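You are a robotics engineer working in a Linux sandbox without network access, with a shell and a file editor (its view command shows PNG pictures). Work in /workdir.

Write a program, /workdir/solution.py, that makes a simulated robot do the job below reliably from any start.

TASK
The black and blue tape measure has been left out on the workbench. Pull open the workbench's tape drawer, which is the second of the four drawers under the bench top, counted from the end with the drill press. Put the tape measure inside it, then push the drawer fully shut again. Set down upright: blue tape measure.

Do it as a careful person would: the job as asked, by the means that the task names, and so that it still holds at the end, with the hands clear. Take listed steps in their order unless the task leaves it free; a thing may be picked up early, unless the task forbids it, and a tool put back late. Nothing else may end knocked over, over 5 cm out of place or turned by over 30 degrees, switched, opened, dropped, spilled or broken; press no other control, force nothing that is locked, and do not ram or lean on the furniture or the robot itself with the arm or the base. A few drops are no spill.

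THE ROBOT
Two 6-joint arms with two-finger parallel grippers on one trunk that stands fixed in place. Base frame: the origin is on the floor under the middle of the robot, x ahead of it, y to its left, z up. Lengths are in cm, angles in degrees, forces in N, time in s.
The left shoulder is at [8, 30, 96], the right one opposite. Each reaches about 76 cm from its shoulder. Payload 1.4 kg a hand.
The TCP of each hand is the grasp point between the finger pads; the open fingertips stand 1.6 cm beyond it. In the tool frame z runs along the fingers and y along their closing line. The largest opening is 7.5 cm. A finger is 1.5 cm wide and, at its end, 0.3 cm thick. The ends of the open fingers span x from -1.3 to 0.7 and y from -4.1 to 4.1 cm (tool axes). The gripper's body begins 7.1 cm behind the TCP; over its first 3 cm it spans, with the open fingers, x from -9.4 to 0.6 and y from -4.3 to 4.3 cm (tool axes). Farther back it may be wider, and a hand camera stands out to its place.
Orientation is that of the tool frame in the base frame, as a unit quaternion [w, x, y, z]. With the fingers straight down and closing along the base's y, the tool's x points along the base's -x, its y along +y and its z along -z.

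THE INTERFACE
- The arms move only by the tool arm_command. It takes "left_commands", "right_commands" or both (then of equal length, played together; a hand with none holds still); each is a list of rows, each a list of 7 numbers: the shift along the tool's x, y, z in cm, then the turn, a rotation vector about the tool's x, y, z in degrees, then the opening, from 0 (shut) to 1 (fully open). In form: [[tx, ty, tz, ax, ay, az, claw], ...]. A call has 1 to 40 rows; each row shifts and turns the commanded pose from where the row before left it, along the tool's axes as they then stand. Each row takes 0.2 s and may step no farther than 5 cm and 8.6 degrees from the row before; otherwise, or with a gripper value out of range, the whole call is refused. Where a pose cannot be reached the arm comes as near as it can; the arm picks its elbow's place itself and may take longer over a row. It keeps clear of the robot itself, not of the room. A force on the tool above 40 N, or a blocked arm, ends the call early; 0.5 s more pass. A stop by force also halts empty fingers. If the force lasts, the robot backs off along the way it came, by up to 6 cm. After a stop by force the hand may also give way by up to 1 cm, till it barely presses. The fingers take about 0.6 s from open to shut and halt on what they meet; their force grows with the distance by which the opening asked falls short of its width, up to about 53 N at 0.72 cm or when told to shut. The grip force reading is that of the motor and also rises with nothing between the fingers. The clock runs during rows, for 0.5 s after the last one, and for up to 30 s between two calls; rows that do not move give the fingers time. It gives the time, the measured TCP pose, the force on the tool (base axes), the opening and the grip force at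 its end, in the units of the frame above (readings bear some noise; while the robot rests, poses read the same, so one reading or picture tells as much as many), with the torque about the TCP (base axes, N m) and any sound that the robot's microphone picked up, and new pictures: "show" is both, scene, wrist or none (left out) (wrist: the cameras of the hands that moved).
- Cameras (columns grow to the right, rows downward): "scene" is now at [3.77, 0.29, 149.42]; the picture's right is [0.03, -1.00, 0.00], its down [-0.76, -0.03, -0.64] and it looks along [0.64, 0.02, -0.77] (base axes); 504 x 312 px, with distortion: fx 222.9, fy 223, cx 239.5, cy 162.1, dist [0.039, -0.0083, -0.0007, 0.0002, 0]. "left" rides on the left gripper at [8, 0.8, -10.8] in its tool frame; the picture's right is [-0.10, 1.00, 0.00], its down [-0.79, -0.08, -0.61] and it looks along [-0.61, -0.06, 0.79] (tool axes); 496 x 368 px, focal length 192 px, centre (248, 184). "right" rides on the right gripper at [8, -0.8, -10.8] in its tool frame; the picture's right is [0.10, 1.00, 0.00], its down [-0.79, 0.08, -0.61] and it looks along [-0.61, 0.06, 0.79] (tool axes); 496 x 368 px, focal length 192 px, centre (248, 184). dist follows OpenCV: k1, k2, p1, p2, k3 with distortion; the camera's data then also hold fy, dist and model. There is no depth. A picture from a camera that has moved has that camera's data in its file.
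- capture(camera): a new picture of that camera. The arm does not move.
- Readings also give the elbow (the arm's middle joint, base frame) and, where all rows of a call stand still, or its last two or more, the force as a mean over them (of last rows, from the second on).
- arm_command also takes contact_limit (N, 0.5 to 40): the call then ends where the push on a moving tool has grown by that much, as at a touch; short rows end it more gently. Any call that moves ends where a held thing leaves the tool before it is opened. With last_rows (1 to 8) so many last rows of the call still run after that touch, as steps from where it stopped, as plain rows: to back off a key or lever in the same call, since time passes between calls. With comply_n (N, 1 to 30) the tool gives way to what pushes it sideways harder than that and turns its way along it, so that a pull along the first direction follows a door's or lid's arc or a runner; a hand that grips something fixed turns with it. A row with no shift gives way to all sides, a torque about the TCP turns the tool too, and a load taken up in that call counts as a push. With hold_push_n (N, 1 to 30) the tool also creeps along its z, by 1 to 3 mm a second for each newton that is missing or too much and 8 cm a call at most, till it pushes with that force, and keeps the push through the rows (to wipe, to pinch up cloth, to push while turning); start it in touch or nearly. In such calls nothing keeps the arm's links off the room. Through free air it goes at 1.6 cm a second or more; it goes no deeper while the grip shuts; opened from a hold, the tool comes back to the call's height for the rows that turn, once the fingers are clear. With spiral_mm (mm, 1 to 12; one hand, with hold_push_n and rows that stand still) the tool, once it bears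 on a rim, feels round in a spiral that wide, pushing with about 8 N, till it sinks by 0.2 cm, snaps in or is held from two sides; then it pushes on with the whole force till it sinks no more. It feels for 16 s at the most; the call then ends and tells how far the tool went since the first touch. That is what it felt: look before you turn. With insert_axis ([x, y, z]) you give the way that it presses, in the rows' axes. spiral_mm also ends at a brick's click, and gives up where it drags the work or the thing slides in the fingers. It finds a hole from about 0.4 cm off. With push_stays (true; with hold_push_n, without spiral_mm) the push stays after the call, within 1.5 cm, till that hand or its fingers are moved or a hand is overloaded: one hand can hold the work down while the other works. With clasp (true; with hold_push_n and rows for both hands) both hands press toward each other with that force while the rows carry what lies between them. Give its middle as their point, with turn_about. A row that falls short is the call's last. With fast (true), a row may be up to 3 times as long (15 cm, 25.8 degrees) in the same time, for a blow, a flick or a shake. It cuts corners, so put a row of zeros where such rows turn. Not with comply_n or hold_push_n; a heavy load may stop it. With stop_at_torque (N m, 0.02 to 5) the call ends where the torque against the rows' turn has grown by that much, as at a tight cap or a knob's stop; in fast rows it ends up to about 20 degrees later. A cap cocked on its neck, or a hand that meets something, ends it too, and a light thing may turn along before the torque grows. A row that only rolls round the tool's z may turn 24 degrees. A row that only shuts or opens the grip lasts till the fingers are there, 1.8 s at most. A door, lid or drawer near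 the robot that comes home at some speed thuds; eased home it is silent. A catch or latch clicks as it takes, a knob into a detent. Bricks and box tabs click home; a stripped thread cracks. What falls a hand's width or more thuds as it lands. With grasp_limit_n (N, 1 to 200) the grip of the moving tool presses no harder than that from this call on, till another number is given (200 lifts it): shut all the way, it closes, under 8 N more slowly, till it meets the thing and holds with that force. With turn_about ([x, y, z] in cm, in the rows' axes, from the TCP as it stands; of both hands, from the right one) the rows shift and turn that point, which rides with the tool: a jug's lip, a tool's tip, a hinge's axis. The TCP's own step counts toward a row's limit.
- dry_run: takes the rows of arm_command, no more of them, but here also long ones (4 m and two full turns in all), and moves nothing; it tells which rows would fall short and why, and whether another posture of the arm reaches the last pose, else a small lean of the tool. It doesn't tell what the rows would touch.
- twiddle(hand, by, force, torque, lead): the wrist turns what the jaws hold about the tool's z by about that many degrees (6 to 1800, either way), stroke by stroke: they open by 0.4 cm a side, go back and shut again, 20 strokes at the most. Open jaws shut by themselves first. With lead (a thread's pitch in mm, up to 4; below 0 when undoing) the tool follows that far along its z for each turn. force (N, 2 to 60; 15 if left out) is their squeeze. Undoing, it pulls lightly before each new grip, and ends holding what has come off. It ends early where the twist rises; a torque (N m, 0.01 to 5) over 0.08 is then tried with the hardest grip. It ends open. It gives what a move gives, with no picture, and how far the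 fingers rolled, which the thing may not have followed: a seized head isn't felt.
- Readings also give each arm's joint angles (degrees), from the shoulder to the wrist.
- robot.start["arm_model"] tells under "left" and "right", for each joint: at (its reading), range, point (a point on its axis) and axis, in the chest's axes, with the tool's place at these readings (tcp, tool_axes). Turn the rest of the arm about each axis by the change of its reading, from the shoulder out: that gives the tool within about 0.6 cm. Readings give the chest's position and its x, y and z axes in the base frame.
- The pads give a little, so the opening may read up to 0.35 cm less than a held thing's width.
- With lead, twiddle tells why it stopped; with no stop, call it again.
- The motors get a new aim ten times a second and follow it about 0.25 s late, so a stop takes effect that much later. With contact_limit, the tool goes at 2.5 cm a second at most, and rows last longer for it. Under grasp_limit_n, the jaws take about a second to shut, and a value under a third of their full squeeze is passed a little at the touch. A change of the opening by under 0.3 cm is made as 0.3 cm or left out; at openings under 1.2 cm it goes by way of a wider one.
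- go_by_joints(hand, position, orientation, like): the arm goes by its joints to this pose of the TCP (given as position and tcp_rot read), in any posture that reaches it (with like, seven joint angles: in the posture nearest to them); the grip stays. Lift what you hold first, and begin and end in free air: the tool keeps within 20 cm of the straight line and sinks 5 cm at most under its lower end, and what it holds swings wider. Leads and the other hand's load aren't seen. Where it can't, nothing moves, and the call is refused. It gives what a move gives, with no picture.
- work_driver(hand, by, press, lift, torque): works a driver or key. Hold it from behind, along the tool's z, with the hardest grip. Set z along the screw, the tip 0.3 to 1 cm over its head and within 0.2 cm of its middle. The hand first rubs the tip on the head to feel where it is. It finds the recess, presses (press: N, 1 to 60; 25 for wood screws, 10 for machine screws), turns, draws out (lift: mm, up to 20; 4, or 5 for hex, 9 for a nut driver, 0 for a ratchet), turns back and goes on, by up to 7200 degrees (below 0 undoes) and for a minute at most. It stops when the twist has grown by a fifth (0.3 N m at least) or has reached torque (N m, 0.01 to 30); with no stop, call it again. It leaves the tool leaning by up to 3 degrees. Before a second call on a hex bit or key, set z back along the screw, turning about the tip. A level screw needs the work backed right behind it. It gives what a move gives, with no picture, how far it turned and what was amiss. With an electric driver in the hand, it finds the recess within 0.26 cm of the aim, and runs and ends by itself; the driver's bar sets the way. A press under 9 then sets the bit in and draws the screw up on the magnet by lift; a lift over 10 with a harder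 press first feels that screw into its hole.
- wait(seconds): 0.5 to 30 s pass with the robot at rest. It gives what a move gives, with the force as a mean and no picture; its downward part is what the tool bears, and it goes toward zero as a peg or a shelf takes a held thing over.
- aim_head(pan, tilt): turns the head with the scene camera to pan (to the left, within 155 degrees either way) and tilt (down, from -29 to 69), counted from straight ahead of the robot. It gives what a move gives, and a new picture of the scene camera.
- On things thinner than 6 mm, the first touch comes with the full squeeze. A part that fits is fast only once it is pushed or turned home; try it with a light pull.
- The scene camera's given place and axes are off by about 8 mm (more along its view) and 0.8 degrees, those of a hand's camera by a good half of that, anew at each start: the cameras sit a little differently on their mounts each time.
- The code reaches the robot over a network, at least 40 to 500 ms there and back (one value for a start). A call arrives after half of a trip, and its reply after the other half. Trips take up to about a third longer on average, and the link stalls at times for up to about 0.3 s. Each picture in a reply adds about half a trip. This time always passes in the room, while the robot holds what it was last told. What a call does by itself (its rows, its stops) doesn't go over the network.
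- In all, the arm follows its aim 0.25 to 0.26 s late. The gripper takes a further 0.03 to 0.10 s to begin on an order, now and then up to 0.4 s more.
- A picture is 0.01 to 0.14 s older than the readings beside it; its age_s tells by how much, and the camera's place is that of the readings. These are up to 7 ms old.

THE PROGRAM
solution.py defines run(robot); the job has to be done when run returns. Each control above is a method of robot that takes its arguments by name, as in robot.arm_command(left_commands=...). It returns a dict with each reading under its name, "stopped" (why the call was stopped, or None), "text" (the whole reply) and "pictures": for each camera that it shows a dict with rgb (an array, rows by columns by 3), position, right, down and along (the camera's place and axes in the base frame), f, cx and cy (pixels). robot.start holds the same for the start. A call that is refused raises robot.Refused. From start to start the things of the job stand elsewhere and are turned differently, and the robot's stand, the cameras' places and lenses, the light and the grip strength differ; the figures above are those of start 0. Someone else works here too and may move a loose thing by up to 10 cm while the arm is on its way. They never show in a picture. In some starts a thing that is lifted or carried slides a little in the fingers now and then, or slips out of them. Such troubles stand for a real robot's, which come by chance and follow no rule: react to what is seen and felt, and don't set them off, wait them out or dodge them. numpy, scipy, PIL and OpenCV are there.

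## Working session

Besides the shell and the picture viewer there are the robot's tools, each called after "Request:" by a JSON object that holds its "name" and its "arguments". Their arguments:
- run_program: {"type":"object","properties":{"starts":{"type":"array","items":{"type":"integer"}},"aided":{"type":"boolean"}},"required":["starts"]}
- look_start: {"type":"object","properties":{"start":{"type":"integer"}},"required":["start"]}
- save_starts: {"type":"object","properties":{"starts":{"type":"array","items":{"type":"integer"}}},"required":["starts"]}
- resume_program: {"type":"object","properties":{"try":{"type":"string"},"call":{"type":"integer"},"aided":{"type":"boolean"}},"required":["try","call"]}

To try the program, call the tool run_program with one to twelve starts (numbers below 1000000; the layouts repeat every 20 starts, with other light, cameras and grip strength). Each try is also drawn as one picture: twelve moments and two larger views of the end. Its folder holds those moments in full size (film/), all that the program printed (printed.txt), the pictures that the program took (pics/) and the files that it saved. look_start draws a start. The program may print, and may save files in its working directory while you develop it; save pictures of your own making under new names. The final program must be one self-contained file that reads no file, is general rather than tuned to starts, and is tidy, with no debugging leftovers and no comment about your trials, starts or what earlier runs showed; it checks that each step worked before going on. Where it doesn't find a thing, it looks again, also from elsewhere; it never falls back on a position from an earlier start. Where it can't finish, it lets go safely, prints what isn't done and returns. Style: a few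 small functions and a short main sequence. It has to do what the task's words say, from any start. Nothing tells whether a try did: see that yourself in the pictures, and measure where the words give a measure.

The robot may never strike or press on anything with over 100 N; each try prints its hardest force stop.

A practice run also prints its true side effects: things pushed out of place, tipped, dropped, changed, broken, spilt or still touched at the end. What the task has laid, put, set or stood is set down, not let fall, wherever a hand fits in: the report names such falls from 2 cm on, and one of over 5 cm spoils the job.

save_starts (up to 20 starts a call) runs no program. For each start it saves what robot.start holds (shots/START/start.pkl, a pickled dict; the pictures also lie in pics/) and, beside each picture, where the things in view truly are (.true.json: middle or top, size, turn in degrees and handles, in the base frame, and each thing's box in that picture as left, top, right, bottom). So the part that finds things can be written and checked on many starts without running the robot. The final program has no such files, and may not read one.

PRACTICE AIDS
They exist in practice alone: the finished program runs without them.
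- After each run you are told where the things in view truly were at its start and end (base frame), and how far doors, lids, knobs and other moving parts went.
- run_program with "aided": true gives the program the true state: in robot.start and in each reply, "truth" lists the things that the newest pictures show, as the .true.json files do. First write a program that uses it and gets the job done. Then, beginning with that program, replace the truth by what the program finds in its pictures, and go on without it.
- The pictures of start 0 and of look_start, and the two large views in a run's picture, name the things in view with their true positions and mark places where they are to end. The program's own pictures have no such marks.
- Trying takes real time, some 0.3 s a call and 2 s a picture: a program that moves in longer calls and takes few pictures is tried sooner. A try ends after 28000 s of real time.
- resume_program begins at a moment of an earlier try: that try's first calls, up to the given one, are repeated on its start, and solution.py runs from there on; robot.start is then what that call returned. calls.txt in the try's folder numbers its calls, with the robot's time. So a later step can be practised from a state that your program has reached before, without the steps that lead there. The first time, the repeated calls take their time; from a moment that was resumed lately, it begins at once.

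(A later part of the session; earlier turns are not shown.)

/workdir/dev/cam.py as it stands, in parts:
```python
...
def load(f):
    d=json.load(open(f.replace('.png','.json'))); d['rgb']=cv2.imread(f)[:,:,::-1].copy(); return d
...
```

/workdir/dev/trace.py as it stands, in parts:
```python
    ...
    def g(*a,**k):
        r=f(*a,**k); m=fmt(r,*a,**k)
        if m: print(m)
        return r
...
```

Request:
{"name": "run_program", "arguments": {"starts": [2,4,5,8,11,13,14,16,17,19], "aided": true}}

```text
start 2: the program ran to its end; ended at 132 s after 62 calls; force stops 0; side effects: none; picture: runs/032_start2/film.png
truly, at the start (base frame, cm): tape drawer middle [75.4, -27.0, 77.7], slid to 0.0 (shut 0.0, open 33.0); tape measure middle [49.9, -30.3, 93.3], turned 23.0 degrees; pine block middle [44.9, -40.7, 91.9], turned -135.0 degrees; pine block middle [49.9, -45.6, 91.9], turned -135.0 degrees; pine block middle [54.8, -50.6, 91.9], turned -135.0 degrees; rag drawer middle [41.8, -60.6, 77.7], slid to 0.0 (shut 0.0, open 33.0)
truly, at the end (base frame, cm): tape drawer middle [56.4, -8.0, 77.7], slid to 26.9 (shut 0.0, open 33.0); tape measure middle [44.8, -16.0, 78.7], turned 60.0 degrees; tape drawer compartment top [58.6, -10.1, 75.4], turned -135.0 degrees; pine block middle [44.9, -40.7, 91.9], turned -135.0 degrees; chuck guard middle [39.6, -65.1, 117.5], turned to 100.0 degrees (shut 0.0, open 100.0); pine block middle [49.9, -45.6, 91.9], turned -135.0 degrees; pine block middle [54.8, -50.6, 91.9], turned -135.0 degrees; rag drawer middle [41.8, -60.6, 77.7], slid to 0.0 (shut 0.0, open 33.0); drill chuck middle [42.8, -76.7, 116.1], turned to 0.0 degrees (shut 0.0, open 360.0); drill quill middle [42.8, -76.7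, 120.9], slid to -0.0 (shut 0.0, open 5.5)
truly, parts that move: tape drawer slides from 0 (shut) to 330 (open) mm: 0 at the start, 0 to 269.1 on the way, 269 at the end; rag drawer slides from 0 (shut) to 330 (open) mm: 0 at the start, 0 to 0 on the way, 0 at the end; drill chuck turns from 0 (shut) to 360 (open) degrees: 0 at the start, 0 to 0 on the way, 0 at the end; drill quill slides from 0 (shut) to 55 (open) mm: -0 at the start, -0 to -0 on the way, -0 at the end; drill switch turns from 0 (shut) to 50 (open) degrees: -0 at the start, -0 to -0 on the way, -0 at the end; chuck guard turns from 0 (shut) to 100 (open) degrees: 100 at the start, 100 to 100 on the way, 100 at the end; ultrasonic bath timer knob turns from 0 (shut) to 270 (open) degrees: 0 at the start, 0 to 0 on the way, 0 at the end; ultrasonic bath power button slides from 0 (shut) to 2 (open) mm: -0 at the start, -0 to -0 on the way, -0 at the end
S [49.4,-31.,93.3] +z y26 b[20.3,6.8,93.3]
F 1.97 [50.9,-30.2,94.] +z y23
INSPECT [49.4,-31.,93.3] +z y23
P right 16.0 tilt12 goal [45.1,-15.1,78.7] +z y61 b[12.,-7.4,78.7]
F 1.71 [50.7,-30.2,94.] +z y29
T 1.62 [-0.2,-0.1,0.1]
T 1.69 [-0.2,0.1,-0.4]
grip 3.16
down [45.5,-14.9,79.6]
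CHECK; looking again
S [43.8,-16.4,78.8] +z y62 b[13.8,-7.4,78.7]
F 1.97 [46.,-14.7,78.4] +z y59
Done: the tape measure stands in the shut drawer.

start 4: the program ran to its end; ended at 122 s after 64 calls; force stops 0; side effects: none; picture: runs/032_start4/film.png
truly, at the start (base frame, cm): tape drawer middle [77.4, 4.3, 77.7], slid to 0.0 (shut 0.0, open 33.0); tape measure middle [64.4, -7.9, 93.3], turned -138.0 degrees; pine block middle [65.5, -27.0, 91.9], turned -90.0 degrees; sanding block middle [63.1, 43.0, 91.5], turned -180.0 degrees; pine block middle [72.5, -27.0, 91.9], turned -90.0 degrees; pine block middle [79.5, -27.0, 91.9], turned -90.0 degrees; rag drawer middle [77.4, -43.2, 77.7], slid to 0.0 (shut 0.0, open 33.0); rechargeable battery middle [65.5, 62.0, 90.7], turned -180.0 degrees
truly, at the end (base frame, cm): tape drawer middle [51.6, 4.3, 77.7], slid to 25.84 (shut 0.0, open 33.0); tape measure middle [52.5, -5.2, 78.7], turned -149.0 degrees; tape drawer compartment top [54.7, 4.3, 75.4], turned -90.0 degrees; sanding block middle [63.1, 43.0, 91.5], turned -180.0 degrees
truly, parts that move: tape drawer slides from 0 (shut) to 330 (open) mm: 0 at the start, 0 to 258.4 on the way, 258.4 at the end; rag drawer slides from 0 (shut) to 330 (open) mm: 0 at the start, 0 to 0 on the way, 0 at the end; ultrasonic bath timer knob turns from 0 (shut) to 270 (open) degrees: 0 at the start, 0 to 0 on the way, 0 at the end; chuck guard turns from 0 (shut) to 100 (open) degrees: 100 at the start, 100 to 100 on the way, 100 at the end; ultrasonic bath power button slides from 0 (shut) to 2 (open) mm: -0 at the start, -0 to -0 on the way, -0 at the end
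S [64.,-6.8,93.3] +z y-136 b[12.,8.8,93.3]
F 1.97 [64.6,-6.8,94.5] +z y-137
INSPECT [64.,-6.8,93.3] +z y-137
P right 11.0 tilt52 goal [51.4,-4.9,78.8] +z y-150 b[10.,-3.8,78.8]
F 1.90 [64.8,-6.8,94.7] +z y-132
T 1.86 [-0.8,-1.5,0.4]
T 1.71 [0.,0.4,-0.1]
grip 3.19
down [52.4,-4.3,82.5]
CHECK; looking again
S [52.1,-4.4,78.8] +z y-151 b[9.5,-3.1,78.8]
F 2.06 [52.4,-3.9,79.7] +z y-147
Done: the tape measure stands in the shut drawer.

start 5: the program ran to its end; ended at 137 s after 62 calls; force stops 0; side effects: none; picture: runs/032_start5/film.png
truly, at the start (base frame, cm): tape drawer middle [75.4, -27.0, 77.7], slid to 0.0 (shut 0.0, open 33.0); tape measure middle [52.4, -30.9, 93.3], turned 26.0 degrees; pine block middle [44.9, -40.7, 91.9], turned -135.0 degrees; pine block middle [49.9, -45.6, 91.9], turned -135.0 degrees; pine block middle [54.8, -50.6, 91.9], turned -135.0 degrees; rag drawer middle [41.8, -60.6, 77.7], slid to 0.0 (shut 0.0, open 33.0)
truly, at the end (base frame, cm): tape drawer middle [56.5, -8.1, 77.7], slid to 26.7 (shut 0.0, open 33.0); tape measure middle [44.4, -13.3, 78.7], turned -15.0 degrees; tape drawer compartment top [58.7, -10.3, 75.4], turned -135.0 degrees; chuck guard middle [39.6, -65.1, 117.5], turned to 100.0 degrees (shut 0.0, open 100.0); pine block middle [44.9, -40.7, 91.9], turned -135.0 degrees; pine block middle [49.9, -45.6, 91.9], turned -135.0 degrees; pine block middle [54.8, -50.6, 91.9], turned -135.0 degrees; drill chuck middle [42.8, -76.7, 116.1], turned to 0.0 degrees (shut 0.0, open 360.0); drill quill middle [42.8, -76.7, 120.9], slid to -0.0 (shut 0.0, open 5.5); rag drawer middle [41.8, -60.6, 77.7], slid to 0.0 (shut 0.0, open 33.0); drill speed dial middle [51.7, -76.3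, 129.0], turned to 0.0 degrees (shut 0.0, open 120.0)
truly, parts that move: tape drawer slides from 0 (shut) to 330 (open) mm: 0 at the start, 0 to 267 on the way, 267 at the end; rag drawer slides from 0 (shut) to 330 (open) mm: 0 at the start, 0 to 0 on the way, 0 at the end; chuck guard turns from 0 (shut) to 100 (open) degrees: 100 at the start, 100 to 100 on the way, 100 at the end; drill switch turns from 0 (shut) to 50 (open) degrees: -0 at the start, -0 to -0 on the way, -0 at the end; drill chuck turns from 0 (shut) to 360 (open) degrees: 0 at the start, 0 to 0 on the way, 0 at the end; drill quill slides from 0 (shut) to 55 (open) mm: -0 at the start, -0 to -0 on the way, -0 at the end; ultrasonic bath timer knob turns from 0 (shut) to 270 (open) degrees: 0 at the start, 0 to 0 on the way, 0 at the end; ultrasonic bath power button slides from 0 (shut) to 2 (open) mm: -0 at the start, -0 to -0 on the way, -0 at the end
S [52.4,-31.,93.3] +z y30 b[18.7,9.1,93.3]
F 2.09 [52.3,-30.7,93.] +z y25
INSPECT [52.4,-31.,93.3] +z y25
P right 15.7 tilt16 goal [44.1,-13.5,78.8] +z y-14 b[12.,-9.,78.8]
F 1.82 [52.1,-30.6,93.] +z y29
T 1.78 [-0.1,-0.1,0.5]
T 1.69 [0.2,0.,-0.3]
grip 3.21
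down [44.3,-13.5,79.4]
CHECK; looking again
S [44.3,-13.5,78.8] +z y-5 b[11.9,-8.9,78.8]
F 1.70 [44.7,-13.2,77.9] +z y-13
Done: the tape measure stands in the shut drawer.

start 8: the program ran to its end; ended at 786 s after 364 calls; force stops 0; side effects: none; picture: runs/032_start8/film.png
truly, at the start (base frame, cm): tape drawer middle [71.9, -23.5, 77.7], slid to 0.0 (shut 0.0, open 33.0); tape measure middle [50.4, -27.4, 93.3], turned 136.0 degrees; pine block middle [41.4, -37.1, 91.9], turned -135.0 degrees; pine block middle [46.3, -42.1, 91.9], turned -135.0 degrees; pine block middle [51.3, -47.0, 91.9], turned -135.0 degrees; rag drawer middle [38.3, -57.0, 77.7], slid to 0.0 (shut 0.0, open 33.0)
truly, at the end (base frame, cm): tape drawer middle [52.9, -4.4, 77.7], slid to 26.92 (shut 0.0, open 33.0); tape measure middle [53.7, -26.8, 93.3], turned 27.0 degrees; tape drawer compartment top [55.0, -6.6, 75.4], turned -135.0 degrees; chuck guard middle [36.1, -61.5, 117.5], turned to 100.0 degrees (shut 0.0, open 100.0); pine block middle [41.4, -37.1, 91.9], turned -135.0 degrees; pine block middle [46.3, -42.1, 91.9], turned -135.0 degrees; pine block middle [51.3, -47.0, 91.9], turned -135.0 degrees; drill quill middle [39.2, -73.2, 120.9], slid to -0.0 (shut 0.0, open 5.5); rag drawer middle [38.3, -57.0, 77.7], slid to 0.0 (shut 0.0, open 33.0)
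truly, parts that move: tape drawer slides from 0 (shut) to 330 (open) mm: 0 at the start, 0 to 269.2 on the way, 269.2 at the end; rag drawer slides from 0 (shut) to 330 (open) mm: 0 at the start, 0 to 0 on the way, 0 at the end; chuck guard turns from 0 (shut) to 100 (open) degrees: 100 at the start, 100 to 100 on the way, 100 at the end; drill chuck turns from 0 (shut) to 360 (open) degrees: 0 at the start, 0 to 0 on the way, 0 at the end; drill switch turns from 0 (shut) to 50 (open) degrees: -0 at the start, -0 to -0 on the way, -0 at the end; drill quill slides from 0 (shut) to 55 (open) mm: -0 at the start, -0 to -0 on the way, -0 at the end; drill speed dial turns from 0 (shut) to 120 (open) degrees: 0 at the start, 0 to 0 on the way, 0 at the end; ultrasonic bath timer knob turns from 0 (shut) to 270 (open) degrees: 0 at the start, 0 to 0 on the way, 0 at the end
hand): the held thing left the tool; the commanded pose is now the measured one
down [48.,-18.7,98.2]
the tape measure slipped out of the fingers; looking again
S [40.2,-12.1,77.] -y y-79 b[14.2,-7.8,77.]
F 2.10 [40.8,-11.8,76.9] -y y-81
F 2.10 [40.8,-11.8,76.9] -y y-80
INSPECT [40.2,-12.1,77.] -y y-80
P right 12.6 tilt9 goal [53.8,-26.8,91.6] -y y30 b[15.,12.2,91.6]
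F 2.05 [40.6,-11.9,76.8] -y y-78
T 1.90 [0.1,-0.2,0.1]
T 1.92 [-0.1,-0.1,-0.1]
grip 7.23
down [52.8,-26.9,92.8]
CHECK; looking again
S [53.,-27.6,91.6] -y y27 b[16.1,12.2,91.6]
F 2.19 [54.1,-27.5,91.3] -y y29
F 2.19 [54.,-27.5,91.3] -y y31
INSPECT [53.,-27.6,91.6] -y y31
P right 16.9 tilt32 goal [53.8,-26.8,93.3] +z y-120 b[15.,12.2,93.3]
F 2.01 [53.3,-27.4,91.3] -y y29
T 1.84 [-0.1,-0.2,0.3]
T 1.81 [-0.,-0.,-0.1]
grip 7.16
right arm stopped: stopped in row 7 (right hand): the held thing left the tool; the commanded pose is now the measured one
down [51.8,-27.9,96.6]
the tape measure slipped out of the fingers; looking again
S [51.9,-27.7,91.6] -y y23 b[17.,11.5,91.6]
F 2.21 [53.,-27.7,91.2] -y y29
F 2.18 [53.,-27.7,91.3] -y y26
INSPECT [51.9,-27.7,91.6] -y y26
P right 17.0 tilt32 goal [53.8,-26.8,93.3] +z y-120 b[15.,12.2,93.3]
F 1.98 [52.2,-27.6,91.4] -y y27
T 1.85 [-0.1,-0.2,0.4]
T 1.83 [-0.,-0.,-0.2]
grip 7.14
right arm stopped: stopped in row 1 (right hand): the held thing left the tool; the commanded pose is now the measured one
down [53.7,-26.7,97.7]
CHECK; looking again
S [49.4,-25.5,91.6] +y y-94 b[17.2,8.2,91.6]
F 2.05 [50.4,-25.4,91.4] +y y-91
F 2.04 [50.4,-25.4,91.4] +y y-91
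INSPECT [49.4,-25.5,91.6] +y y-91
P right 15.3 tilt48 goal [53.8,-26.8,93.3] +z y30 b[15.,12.2,93.3]
F 2.05 [50.4,-25.5,91.3] +y y-91
T 2.01 [-0.3,-0.,0.5]
T 1.99 [0.1,-0.2,-0.1]
grip 7.17
right arm stopped: stopped in row 7 (right hand): the held thing left the tool; the commanded pose is now the measured one
down [50.4,-25.8,97.6]
the tape measure slipped out of the fingers; looking again
S [48.8,-25.9,91.6] +y y-91 b[17.9,8.,91.6]
F 2.04 [49.6,-25.8,91.4] +y y-90
F 2.05 [49.7,-25.7,91.3] +y y-89
INSPECT [48.8,-25.9,91.6] +y y-89
P right 15.0 tilt48 goal [53.8,-26.8,93.3] +z y30 b[15.,12.2,93.3]
F 2.07 [49.8,-25.8,91.3] +y y-89
T 1.96 [-0.4,0.,0.6]
T 2.00 [0.1,-0.2,-0.]
grip 7.16
down [54.,-26.7,94.5]
CHECK; looking again
S [53.6,-26.4,93.3] +z y31 b[14.8,11.8,93.3]
Stopped, because the tape measure is still on the bench top.
Not done: put the tape measure in, shut the drawer, stand the tape measure upright.

start 11: the program ran to its end; ended at 124 s after 62 calls; force stops 0; side effects: none; picture: runs/032_start11/film.png
truly, at the start (base frame, cm): tape drawer middle [75.4, -19.9, 77.7], slid to 0.0 (shut 0.0, open 33.0); tape measure middle [53.5, -24.3, 93.3], turned -59.0 degrees; pine block middle [44.9, -33.6, 91.9], turned -135.0 degrees; pine block middle [49.9, -38.5, 91.9], turned -135.0 degrees; pine block middle [54.8, -43.5, 91.9], turned -135.0 degrees; rag drawer middle [41.8, -53.5, 77.7], slid to 0.0 (shut 0.0, open 33.0)
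truly, at the end (base frame, cm): tape drawer middle [56.8, -1.3, 77.7], slid to 26.32 (shut 0.0, open 33.0); tape measure middle [45.6, -6.3, 78.7], turned -18.0 degrees; tape drawer compartment top [59.0, -3.5, 75.4], turned -135.0 degrees; chuck guard middle [39.6, -58.0, 117.5], turned to 100.0 degrees (shut 0.0, open 100.0); pine block middle [44.9, -33.6, 91.9], turned -135.0 degrees; pine block middle [49.9, -38.5, 91.9], turned -135.0 degrees; pine block middle [54.8, -43.5, 91.9], turned -135.0 degrees; rag drawer middle [41.8, -53.5, 77.7], slid to 0.0 (shut 0.0, open 33.0)
truly, parts that move: tape drawer slides from 0 (shut) to 330 (open) mm: 0 at the start, 0 to 263.2 on the way, 263.2 at the end; rag drawer slides from 0 (shut) to 330 (open) mm: 0 at the start, 0 to 0 on the way, 0 at the end; chuck guard turns from 0 (shut) to 100 (open) degrees: 100 at the start, 100 to 100 on the way, 100 at the end; drill chuck turns from 0 (shut) to 360 (open) degrees: 0 at the start, 0 to 0 on the way, 0 at the end; drill switch turns from 0 (shut) to 50 (open) degrees: -0 at the start, -0 to -0 on the way, -0 at the end; ultrasonic bath timer knob turns from 0 (shut) to 270 (open) degrees: 0 at the start, 0 to 0 on the way, 0 at the end; ultrasonic bath power button slides from 0 (shut) to 2 (open) mm: -0 at the start, -0 to -0 on the way, -0 at the end
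S [52.6,-24.5,93.3] +z y-58 b[18.6,10.,93.3]
F 2.11 [54.4,-24.,93.2] +z y-59
INSPECT [52.6,-24.5,93.3] +z y-59
P right 15.0 tilt16 goal [44.1,-6.2,78.8] +z y-16 b[12.,-9.1,78.8]
F 1.95 [53.4,-23.8,94.1] +z y-57
T 2.07 [-0.,-0.2,0.1]
T 2.05 [-0.1,0.1,-0.2]
grip 3.22
down [45.,-5.6,80.6]
CHECK; looking again
S [45.3,-6.7,78.8] +z y-23 b[11.5,-7.9,78.8]
F 1.64 [46.3,-5.2,78.5] +z y-14
Done: the tape measure stands in the shut drawer.

start 13: the program ran to its end; ended at 144 s after 62 calls; force stops 0; side effects: none; picture: runs/032_start13/film.png
truly, at the start (base frame, cm): tape drawer middle [73.0, 29.5, 77.7], slid to 0.0 (shut 0.0, open 33.0); tape measure middle [69.0, 12.6, 93.3], turned 124.0 degrees; sanding block middle [41.7, 46.7, 91.5], turned -135.0 degrees; wrench drawer middle [39.4, 63.1, 77.7], slid to 0.0 (shut 0.0, open 33.0)
truly, at the end (base frame, cm): tape drawer middle [54.4, 10.9, 77.7], slid to 26.22 (shut 0.0, open 33.0); tape measure middle [61.3, -4.5, 78.7], turned 105.0 degrees; tape drawer compartment top [56.6, 13.1, 75.4], turned -45.0 degrees; sanding block middle [41.7, 46.7, 91.5], turned -135.0 degrees; rechargeable battery middle [23.7, 61.9, 90.7], turned -135.0 degrees; rechargeable battery middle [19.4, 66.1, 90.7], turned -135.0 degrees; wrench drawer middle [39.4, 63.1, 77.7], slid to 0.0 (shut 0.0, open 33.0); battery charger middle [30.4, 79.9, 93.2], turned -45.0 degrees
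truly, parts that move: tape drawer slides from 0 (shut) to 330 (open) mm: 0 at the start, 0 to 262.2 on the way, 262.2 at the end; wrench drawer slides from 0 (shut) to 330 (open) mm: 0 at the start, 0 to 0 on the way, 0 at the end; charger switch turns from 0 (shut) to 50 (open) degrees: -0 at the start, -0 to -0 on the way, -0 at the end; ultrasonic bath timer knob turns from 0 (shut) to 270 (open) degrees: 0 at the start, 0 to 0 on the way, 0 at the end; ultrasonic bath power button slides from 0 (shut) to 2 (open) mm: -0 at the start, -0 to -0 on the way, -0 at the end
S [69.3,11.9,93.3] +z y120 b[9.8,8.1,93.3]
F 2.06 [68.7,13.,92.7] +z y124
INSPECT [69.3,11.9,93.3] +z y124
P left 8.6 tilt61 goal [60.2,-2.9,78.7] +z y104 b[14.,-8.7,78.7]
F 1.74 [68.1,13.4,93.1] +z y116
T 1.27 [-0.1,0.2,0.2]
T 1.39 [0.1,-0.4,-0.2]
grip 3.20
down [61.2,-3.5,81.1]
CHECK; looking again
S [61.1,-5.5,78.8] +z y103 b[16.4,-9.9,78.7]
F 1.54 [61.3,-3.8,79.9] +z y101
Done: the tape measure stands in the shut drawer.

start 14: the program ran to its end; ended at 135 s after 67 calls; force stops 0; side effects: none; picture: runs/032_start14/film.png
truly, at the start (base frame, cm): tape drawer middle [71.9, -23.5, 77.7], slid to 0.0 (shut 0.0, open 33.0); tape measure middle [57.3, -14.2, 93.3], turned 0.0 degrees; pine block middle [41.4, -37.1, 91.9], turned -135.0 degrees; pine block middle [46.3, -42.1, 91.9], turned -135.0 degrees; pine block middle [51.3, -47.0, 91.9], turned -135.0 degrees; rag drawer middle [38.3, -57.0, 77.7], slid to 0.0 (shut 0.0, open 33.0)
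truly, at the end (base frame, cm): tape drawer middle [52.8, -4.4, 77.7], slid to 26.99 (shut 0.0, open 33.0); tape measure middle [45.0, -12.0, 78.7], turned -46.0 degrees; tape drawer compartment top [55.0, -6.5, 75.4], turned -135.0 degrees; chuck guard middle [36.1, -61.5, 117.5], turned to 100.0 degrees (shut 0.0, open 100.0); pine block middle [41.4, -37.1, 91.9], turned -135.0 degrees; pine block middle [46.3, -42.1, 91.9], turned -135.0 degrees; pine block middle [51.3, -47.0, 91.9], turned -135.0 degrees; rag drawer middle [38.3, -57.0, 77.7], slid to 0.0 (shut 0.0, open 33.0)
truly, parts that move: tape drawer slides from 0 (shut) to 330 (open) mm: 0 at the start, 0 to 270 on the way, 269.9 at the end; rag drawer slides from 0 (shut) to 330 (open) mm: 0 at the start, 0 to 0 on the way, 0 at the end; chuck guard turns from 0 (shut) to 100 (open) degrees: 100 at the start, 100 to 100 on the way, 100 at the end; ultrasonic bath timer knob turns from 0 (shut) to 270 (open) degrees: 0 at the start, 0 to 0 on the way, 0 at the end; ultrasonic bath power button slides from 0 (shut) to 2 (open) mm: -0 at the start, -0 to -0 on the way, -0 at the end
S [56.7,-15.1,93.3] +z y6 b[4.7,5.7,93.3]
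F 1.83 [57.,-14.3,93.3] +z y4
INSPECT [56.7,-15.1,93.3] +z y4
P right 15.2 tilt28 goal [43.4,-11.9,78.7] +z y-46 b[12.,-5.8,78.7]
F 1.87 [56.2,-14.8,93.9] +z y1
T 1.88 [0.1,0.1,-0.2]
T 1.84 [0.3,0.,-0.3]
grip 3.17
down [44.2,-12.,79.9]
CHECK; looking again
S [44.,-12.9,78.8] +z y-46 b[12.3,-4.7,78.7]
F 1.82 [44.4,-12.6,78.8] +z y-48
Done: the tape measure stands in the shut drawer.

start 16: the program ran to its end; ended at 137 s after 67 calls; force stops 0; side effects: none; picture: runs/032_start16/film.png
truly, at the start (base frame, cm): tape drawer middle [71.9, -23.5, 77.7], slid to 0.0 (shut 0.0, open 33.0); tape measure middle [59.8, -19.9, 93.3], turned 50.0 degrees; pine block middle [41.4, -37.1, 91.9], turned -135.0 degrees; pine block middle [46.3, -42.1, 91.9], turned -135.0 degrees; pine block middle [51.3, -47.0, 91.9], turned -135.0 degrees; rag drawer middle [38.3, -57.0, 77.7], slid to 0.0 (shut 0.0, open 33.0)
truly, at the end (base frame, cm): tape drawer middle [53.1, -4.7, 77.7], slid to 26.55 (shut 0.0, open 33.0); tape measure middle [46.4, -11.1, 78.7], turned -18.0 degrees; tape drawer compartment top [55.3, -6.9, 75.4], turned -135.0 degrees; chuck guard middle [36.1, -61.5, 117.5], turned to 100.0 degrees (shut 0.0, open 100.0); pine block middle [41.4, -37.1, 91.9], turned -135.0 degrees; pine block middle [46.3, -42.1, 91.9], turned -135.0 degrees; pine block middle [51.3, -47.0, 91.9], turned -135.0 degrees; rag drawer middle [38.3, -57.0, 77.7], slid to 0.0 (shut 0.0, open 33.0)
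truly, parts that move: tape drawer slides from 0 (shut) to 330 (open) mm: 0 at the start, 0 to 265.5 on the way, 265.5 at the end; rag drawer slides from 0 (shut) to 330 (open) mm: 0 at the start, 0 to 0 on the way, 0 at the end; chuck guard turns from 0 (shut) to 100 (open) degrees: 100 at the start, 100 to 100 on the way, 100 at the end; drill chuck turns from 0 (shut) to 360 (open) degrees: 0 at the start, 0 to 0 on the way, 0 at the end; drill quill slides from 0 (shut) to 55 (open) mm: -0 at the start, -0 to -0 on the way, -0 at the end; drill switch turns from 0 (shut) to 50 (open) degrees: -0 at the start, -0 to -0 on the way, -0 at the end; drill speed dial turns from 0 (shut) to 120 (open) degrees: -0 at the start, -0 to -0 on the way, -0 at the end; ultrasonic bath timer knob turns from 0 (shut) to 270 (open) degrees: 0 at the start, 0 to 0 on the way, 0 at the end
S [59.3,-20.6,93.3] +z y53 b[5.9,11.3,93.3]
F 2.15 [60.3,-19.3,93.3] +z y52
INSPECT [59.3,-20.6,93.3] +z y52
P right 13.8 tilt40 goal [44.8,-11.7,78.8] +z y-15 b[10.,-5.3,78.8]
F 1.92 [59.5,-19.5,93.8] +z y55
T 1.28 [0.2,-0.5,-0.]
T 1.25 [0.1,0.2,-0.2]
grip 3.18
down [46.2,-11.2,79.7]
CHECK; looking again
S [46.1,-12.2,78.8] +z y-29 b[9.4,-4.,78.8]
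F 1.68 [46.8,-10.5,78.7] +z y-14
Done: the tape measure stands in the shut drawer.

start 17: the program ran to its end; ended at 266 s after 117 calls; force stops 0; side effects: tape measure was dropped, not set down; tape measure was let fall 17 cm into its place; picture: runs/032_start17/film.png
truly, at the start (base frame, cm): tape drawer middle [68.4, -27.0, 77.7], slid to 0.0 (shut 0.0, open 33.0); tape measure middle [49.8, -21.3, 93.3], turned -129.0 degrees; pine block middle [37.8, -40.7, 91.9], turned -135.0 degrees; pine block middle [42.8, -45.6, 91.9], turned -135.0 degrees; pine block middle [47.7, -50.6, 91.9], turned -135.0 degrees; rag drawer middle [34.8, -60.6, 77.7], slid to 0.0 (shut 0.0, open 33.0)
truly, at the end (base frame, cm): tape drawer middle [49.8, -8.4, 77.7], slid to 26.3 (shut 0.0, open 33.0); tape measure middle [36.9, -14.7, 78.7], turned 45.0 degrees; tape drawer compartment top [51.9, -10.6, 75.4], turned -135.0 degrees; pine block middle [37.8, -40.7, 91.9], turned -135.0 degrees; chuck guard middle [32.6, -65.1, 117.5], turned to 100.0 degrees (shut 0.0, open 100.0); pine block middle [42.8, -45.6, 91.9], turned -135.0 degrees; pine block middle [47.7, -50.6, 91.9], turned -135.0 degrees; drill chuck middle [35.7, -76.7, 116.1], turned to 0.0 degrees (shut 0.0, open 360.0); rag drawer middle [34.8, -60.6, 77.7], slid to 0.0 (shut 0.0, open 33.0); drill quill middle [35.7, -76.7, 120.9], slid to -0.0 (shut 0.0, open 5.5)
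truly, parts that move: tape drawer slides from 0 (shut) to 330 (open) mm: 0 at the start, 0 to 263.3 on the way, 263 at the end; rag drawer slides from 0 (shut) to 330 (open) mm: 0 at the start, 0 to 0 on the way, 0 at the end; chuck guard turns from 0 (shut) to 100 (open) degrees: 100 at the start, 100 to 100 on the way, 100 at the end; drill chuck turns from 0 (shut) to 360 (open) degrees: 0 at the start, 0 to 0 on the way, 0 at the end; drill switch turns from 0 (shut) to 50 (open) degrees: -0 at the start, -0 to -0 on the way, -0 at the end; drill quill slides from 0 (shut) to 55 (open) mm: -0 at the start, -0 to -0 on the way, -0 at the end; drill speed dial turns from 0 (shut) to 120 (open) degrees: -0 at the start, -0 to -0 on the way, -0 at the end; ultrasonic bath timer knob turns from 0 (shut) to 270 (open) degrees: 0 at the start, 0 to 0 on the way, 0 at the end
S [49.8,-21.5,93.3] +z y-126 b[9.3,5.6,93.3]
F 2.16 [50.,-21.6,92.7] +z y-130
INSPECT [49.8,-21.5,93.3] +z y-130
P right 16.2 tilt13 goal [39.,-14.4,78.7] +z y-120 b[12.,-7.,78.7]
F 1.95 [49.5,-21.8,93.4] +z y-128
T 1.84 [-0.,-0.1,0.1]
T 1.61 [-0.,0.,0.2]
grip 3.20
right arm stopped: stopped in row 7 (right hand): the held thing left the tool; the commanded pose is now the measured one
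down [42.3,-16.9,98.3]
the tape measure slipped out of the fingers; looking again
S [33.8,-9.2,77.] +y y99 b[12.,-14.3,77.]
F 1.82 [34.,-10.2,77.7] +y y102
F 1.84 [34.,-10.1,77.6] +y y103
INSPECT [33.8,-9.2,77.] +y y103
P right 12.2 tilt12 goal [50.4,-25.9,93.3] +z y45 b[12.,9.2,93.3]
F 2.00 [33.8,-9.8,77.5] +y y98
T 1.86 [-0.,0.,0.2]
T 1.70 [-0.1,0.1,0.1]
grip 7.11
down [50.8,-25.6,94.]
CHECK; looking again
S [52.1,-26.4,93.3] +z y49 b[11.2,10.7,93.3]
F 2.11 [51.4,-26.5,93.6] +z y43
F 2.12 [51.5,-26.5,93.4] +z y43
INSPECT [52.1,-26.4,93.3] +z y43
P right 15.7 tilt16 goal [36.1,-14.4,78.7] +z y45 b[14.,-9.,78.7]
F 1.86 [50.9,-27.,94.] +z y47
T 1.76 [0.1,-0.,0.]
T 1.74 [0.2,0.3,-0.4]
grip 3.23
down [36.4,-14.4,82.8]
CHECK; looking again
S [37.,-14.2,78.8] +z y48 b[13.2,-8.6,78.7]
F 2.07 [37.3,-14.7,79.2] +z y46
Done: the tape measure stands in the shut drawer.

start 19: the program ran to its end; ended at 131 s after 65 calls; force stops 0; side effects: none; picture: runs/032_start19/film.png
truly, at the start (base frame, cm): tape drawer middle [75.4, -19.9, 77.7], slid to 0.0 (shut 0.0, open 33.0); tape measure middle [50.2, -22.2, 93.3], turned -55.0 degrees; pine block middle [44.9, -33.6, 91.9], turned -135.0 degrees; pine block middle [49.9, -38.5, 91.9], turned -135.0 degrees; pine block middle [54.8, -43.5, 91.9], turned -135.0 degrees; rag drawer middle [41.8, -53.5, 77.7], slid to 0.0 (shut 0.0, open 33.0)
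truly, at the end (base frame, cm): tape drawer middle [56.4, -0.9, 77.7], slid to 26.9 (shut 0.0, open 33.0); tape measure middle [45.7, -6.3, 78.7], turned -13.0 degrees; tape drawer compartment top [58.6, -3.1, 75.4], turned -135.0 degrees; chuck guard middle [39.6, -58.0, 117.5], turned to 100.0 degrees (shut 0.0, open 100.0); pine block middle [44.9, -33.6, 91.9], turned -135.0 degrees; pine block middle [49.9, -38.5, 91.9], turned -135.0 degrees; drill chuck middle [42.8, -69.7, 116.1], turned to 0.0 degrees (shut 0.0, open 360.0); pine block middle [54.8, -43.5, 91.9], turned -135.0 degrees; rag drawer middle [41.8, -53.5, 77.7], slid to 0.0 (shut 0.0, open 33.0)
truly, parts that move: tape drawer slides from 0 (shut) to 330 (open) mm: 0 at the start, 0 to 269 on the way, 269 at the end; rag drawer slides from 0 (shut) to 330 (open) mm: 0 at the start, 0 to 0 on the way, 0 at the end; chuck guard turns from 0 (shut) to 100 (open) degrees: 100 at the start, 100 to 100 on the way, 100 at the end; drill chuck turns from 0 (shut) to 360 (open) degrees: 0 at the start, 0 to 0 on the way, 0 at the end; drill switch turns from 0 (shut) to 50 (open) degrees: -0 at the start, -0 to -0 on the way, -0 at the end; drill speed dial turns from 0 (shut) to 120 (open) degrees: -0 at the start, -0 to -0 on the way, -0 at the end; drill feed handle turns from 0 (shut) to 100 (open) degrees: -0 at the start, -0 to -0 on the way, -0 at the end; ultrasonic bath timer knob turns from 0 (shut) to 270 (open) degrees: 0 at the start, 0 to 0 on the way, 0 at the end
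S [50.,-21.4,93.3] +z y-54 b[19.5,6.,93.3]
F 1.98 [51.4,-22.1,92.2] +z y-57
INSPECT [50.,-21.4,93.3] +z y-57
P right 15.7 tilt24 goal [45.8,-6.3,78.8] +z y-16 b[12.,-7.6,78.8]
F 1.97 [50.7,-22.4,93.3] +z y-54
T 1.98 [-0.1,0.2,0.2]
T 1.87 [0.1,-0.3,-0.3]
grip 3.16
down [46.1,-6.2,79.6]
CHECK; looking again
S [46.1,-6.,78.8] +z y-22 b[11.6,-7.8,78.8]
F 1.61 [46.5,-5.6,77.6] +z y-13
Done: the tape measure stands in the shut drawer.
```

```bash
cd /workdir; cat > dev/t44.py <<'E'
import pickle,numpy as np,glob,sys
for f in sorted(sum([glob.glob(p+'/log.pkl') for p in sys.argv[1:]],[])):
    C=pickle.load(open(f,'rb')).get('calls',[]); out=[]
    for i,c in enumerate(C):
        s=c['side']
        if 'take_tape' in c['by'] and 'grip' in c['by'] and c['rows'][0][6]==0:
            z0=c[s+'_position'][2]; j=i+1
            while j<len(C) and C[j]['rows'][0][6]==0 and C[j]['side']==s and not 'left the' in (C[j]['stopped'] or ''): j+=1
            if j>=len(C) or j==i+1: continue
            if 'left the' in (C[j]['stopped'] or ''): out.append('%.1f:LOST'%c[s+'_opening']); continue
            z1=min(k[s+'_position'][2] for k in C[j-3:j]); g=lambda z:90 if z>88 else 75.4
            out.append('%.1f:%+.1f'%(c[s+'_opening'],z1-g(z1)-z0+g(z0))+('(%.2f)'%(C[j-1][s+'_opening']-c[s+'_opening']) if abs(C[j-1][s+'_opening']-c[s+'_opening'])>.02 else ''))
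    print(f.split('/')[1].replace('start',''),*out,end=' | ')
E
python dev/t44.py 'runs/02[0-9]*' 'runs/03*'
```

```text
020_21 3.2:+0.3(-0.02) | 020_22 3.2:+0.0 | 020_23 3.2:-0.0 | 020_24 3.2:+1.9 | 020_25 3.2:+0.5 | 020_26 | 020_27 3.2:+1.9 | 020_28 3.2:+0.3 | 020_30 3.2:-0.2(-0.04) | 020_31 3.2:-0.0(-0.03) | 020_33 3.2:-0.1 | 020_34 3.2:+1.8(-0.03) | 023_26 3.2:-0.4 | 023_29 3.2:+0.2(-0.02) | 023_32 3.2:+0.4 | 023_35 3.2:-0.4 | 023_36 3.2:-0.1(-0.02) | 023_37 3.2:+0.2 | 023_38 3.2:-0.2 | 023_39 3.2:LOST 7.2:+0.2(-0.49) | 023_40 3.2:+0.2(-0.02) | 023_41 3.2:LOST | 023_44 3.2:-0.0(-0.02) | 023_49 3.2:-0.2(-0.02) | 024_1 3.2:+0.5(-0.03) | 024_10 3.2:+0.7 | 024_3 3.2:+3.4(-0.03) | 024_5 3.2:+0.5 | 024_6 3.2:-0.1 | 024_8 3.2:+0.3 3.2:+0.6 | 025_1 3.2:LOST | 025_3 3.2:+1.5 3.2:-0.2 | 025_5 3.2:+6.7 | 025_6 3.2:+3.6 7.2:+0.5 | 026_1 3.2:LOST | 026_12 3.2:+3.9 | 026_14 3.2:+5.0(-0.03) | 026_17 3.2:+5.3 | 026_6 3.2:+1.0(-0.02) 3.2:-0.3 | 027_15 3.1:-5.0 | 027_18 3.2:-5.1 | 027_2 3.2:-4.7 | 027_9 3.2:-4.6(-0.03) | 028_1 3.2:-6.0 6.6:+0.7 7.4:LOST 7.3:+3.1 3.2:LOST 3.2:+0.0 | 028_10 3.2:-4.6 7.3:+0.3 7.1:+3.2 3.2:-0.1 | 028_15 3.2:-2.6 7.0:+0.4 7.1:+1.4 3.2:-0.0 | 028_18 3.2:-5.5 7.3:LOST 7.3:LOST 7.1:+2.2 3.2:-0.1 | 028_3 3.2:-5.0 7.1:+0.1 3.2:-0.1 | 028_7 3.2:-4.8 | 029_10 3.2:-5.3 | 029_12 3.2:-6.5 | 029_13 3.2:-5.5 | 029_15 3.1:-4.5 6.7:+0.2 7.1:-0.4 3.1:+0.1 | 029_18 3.2:-5.0 7.1:+1.9 3.2:+0.3(-0.04) | 029_3 3.2:LOST | 030_0 3.2:-0.8 3.2:-0.4 3.2:-0.1 | 030_10 3.2:-1.2 3.2:+1.4 3.2:-0.0 | 030_12 3.2:-0.8 | 030_15 3.1:+0.0 | 030_18 3.2:+0.1 3.2:+0.2 | 030_3 3.2:+1.2 3.2:-2.9 3.2:-0.2 | 031_0 3.2:-2.4(-0.03) 3.2:+0.2 3.2:+0.0 | 031_10 3.2:+0.1 3.2:+0.1 | 031_12 3.2:+0.3 3.2:+0.5 | 031_6 3.2:+0.4 3.2:+3.5(-0.03) | 031_9 3.2:+0.4 3.2:LOST 7.2:+1.3(-0.03) 7.2:+2.3(-0.08) 3.2:-0.1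 | 032_11 3.2:+0.2(-0.05) | 032_13 3.2:+0.2 | 032_14 3.2:+0.4 | 032_16 3.2:-0.1 | 032_17 3.2:LOST 7.1:+0.6 3.2:+3.2 | 032_19 3.2:+0.4 | 032_2 3.2:-0.1 | 032_4 3.2:+1.3(-0.02) | 032_5 3.2:+0.1(-0.03) | 032_8 3.2:LOST 6.7:-0.0 7.2:+1.6(-0.03) 3.2:LOST 7.2:+0.2(-0.43) 7.1:LOST 7.2:+2.6 | 
```

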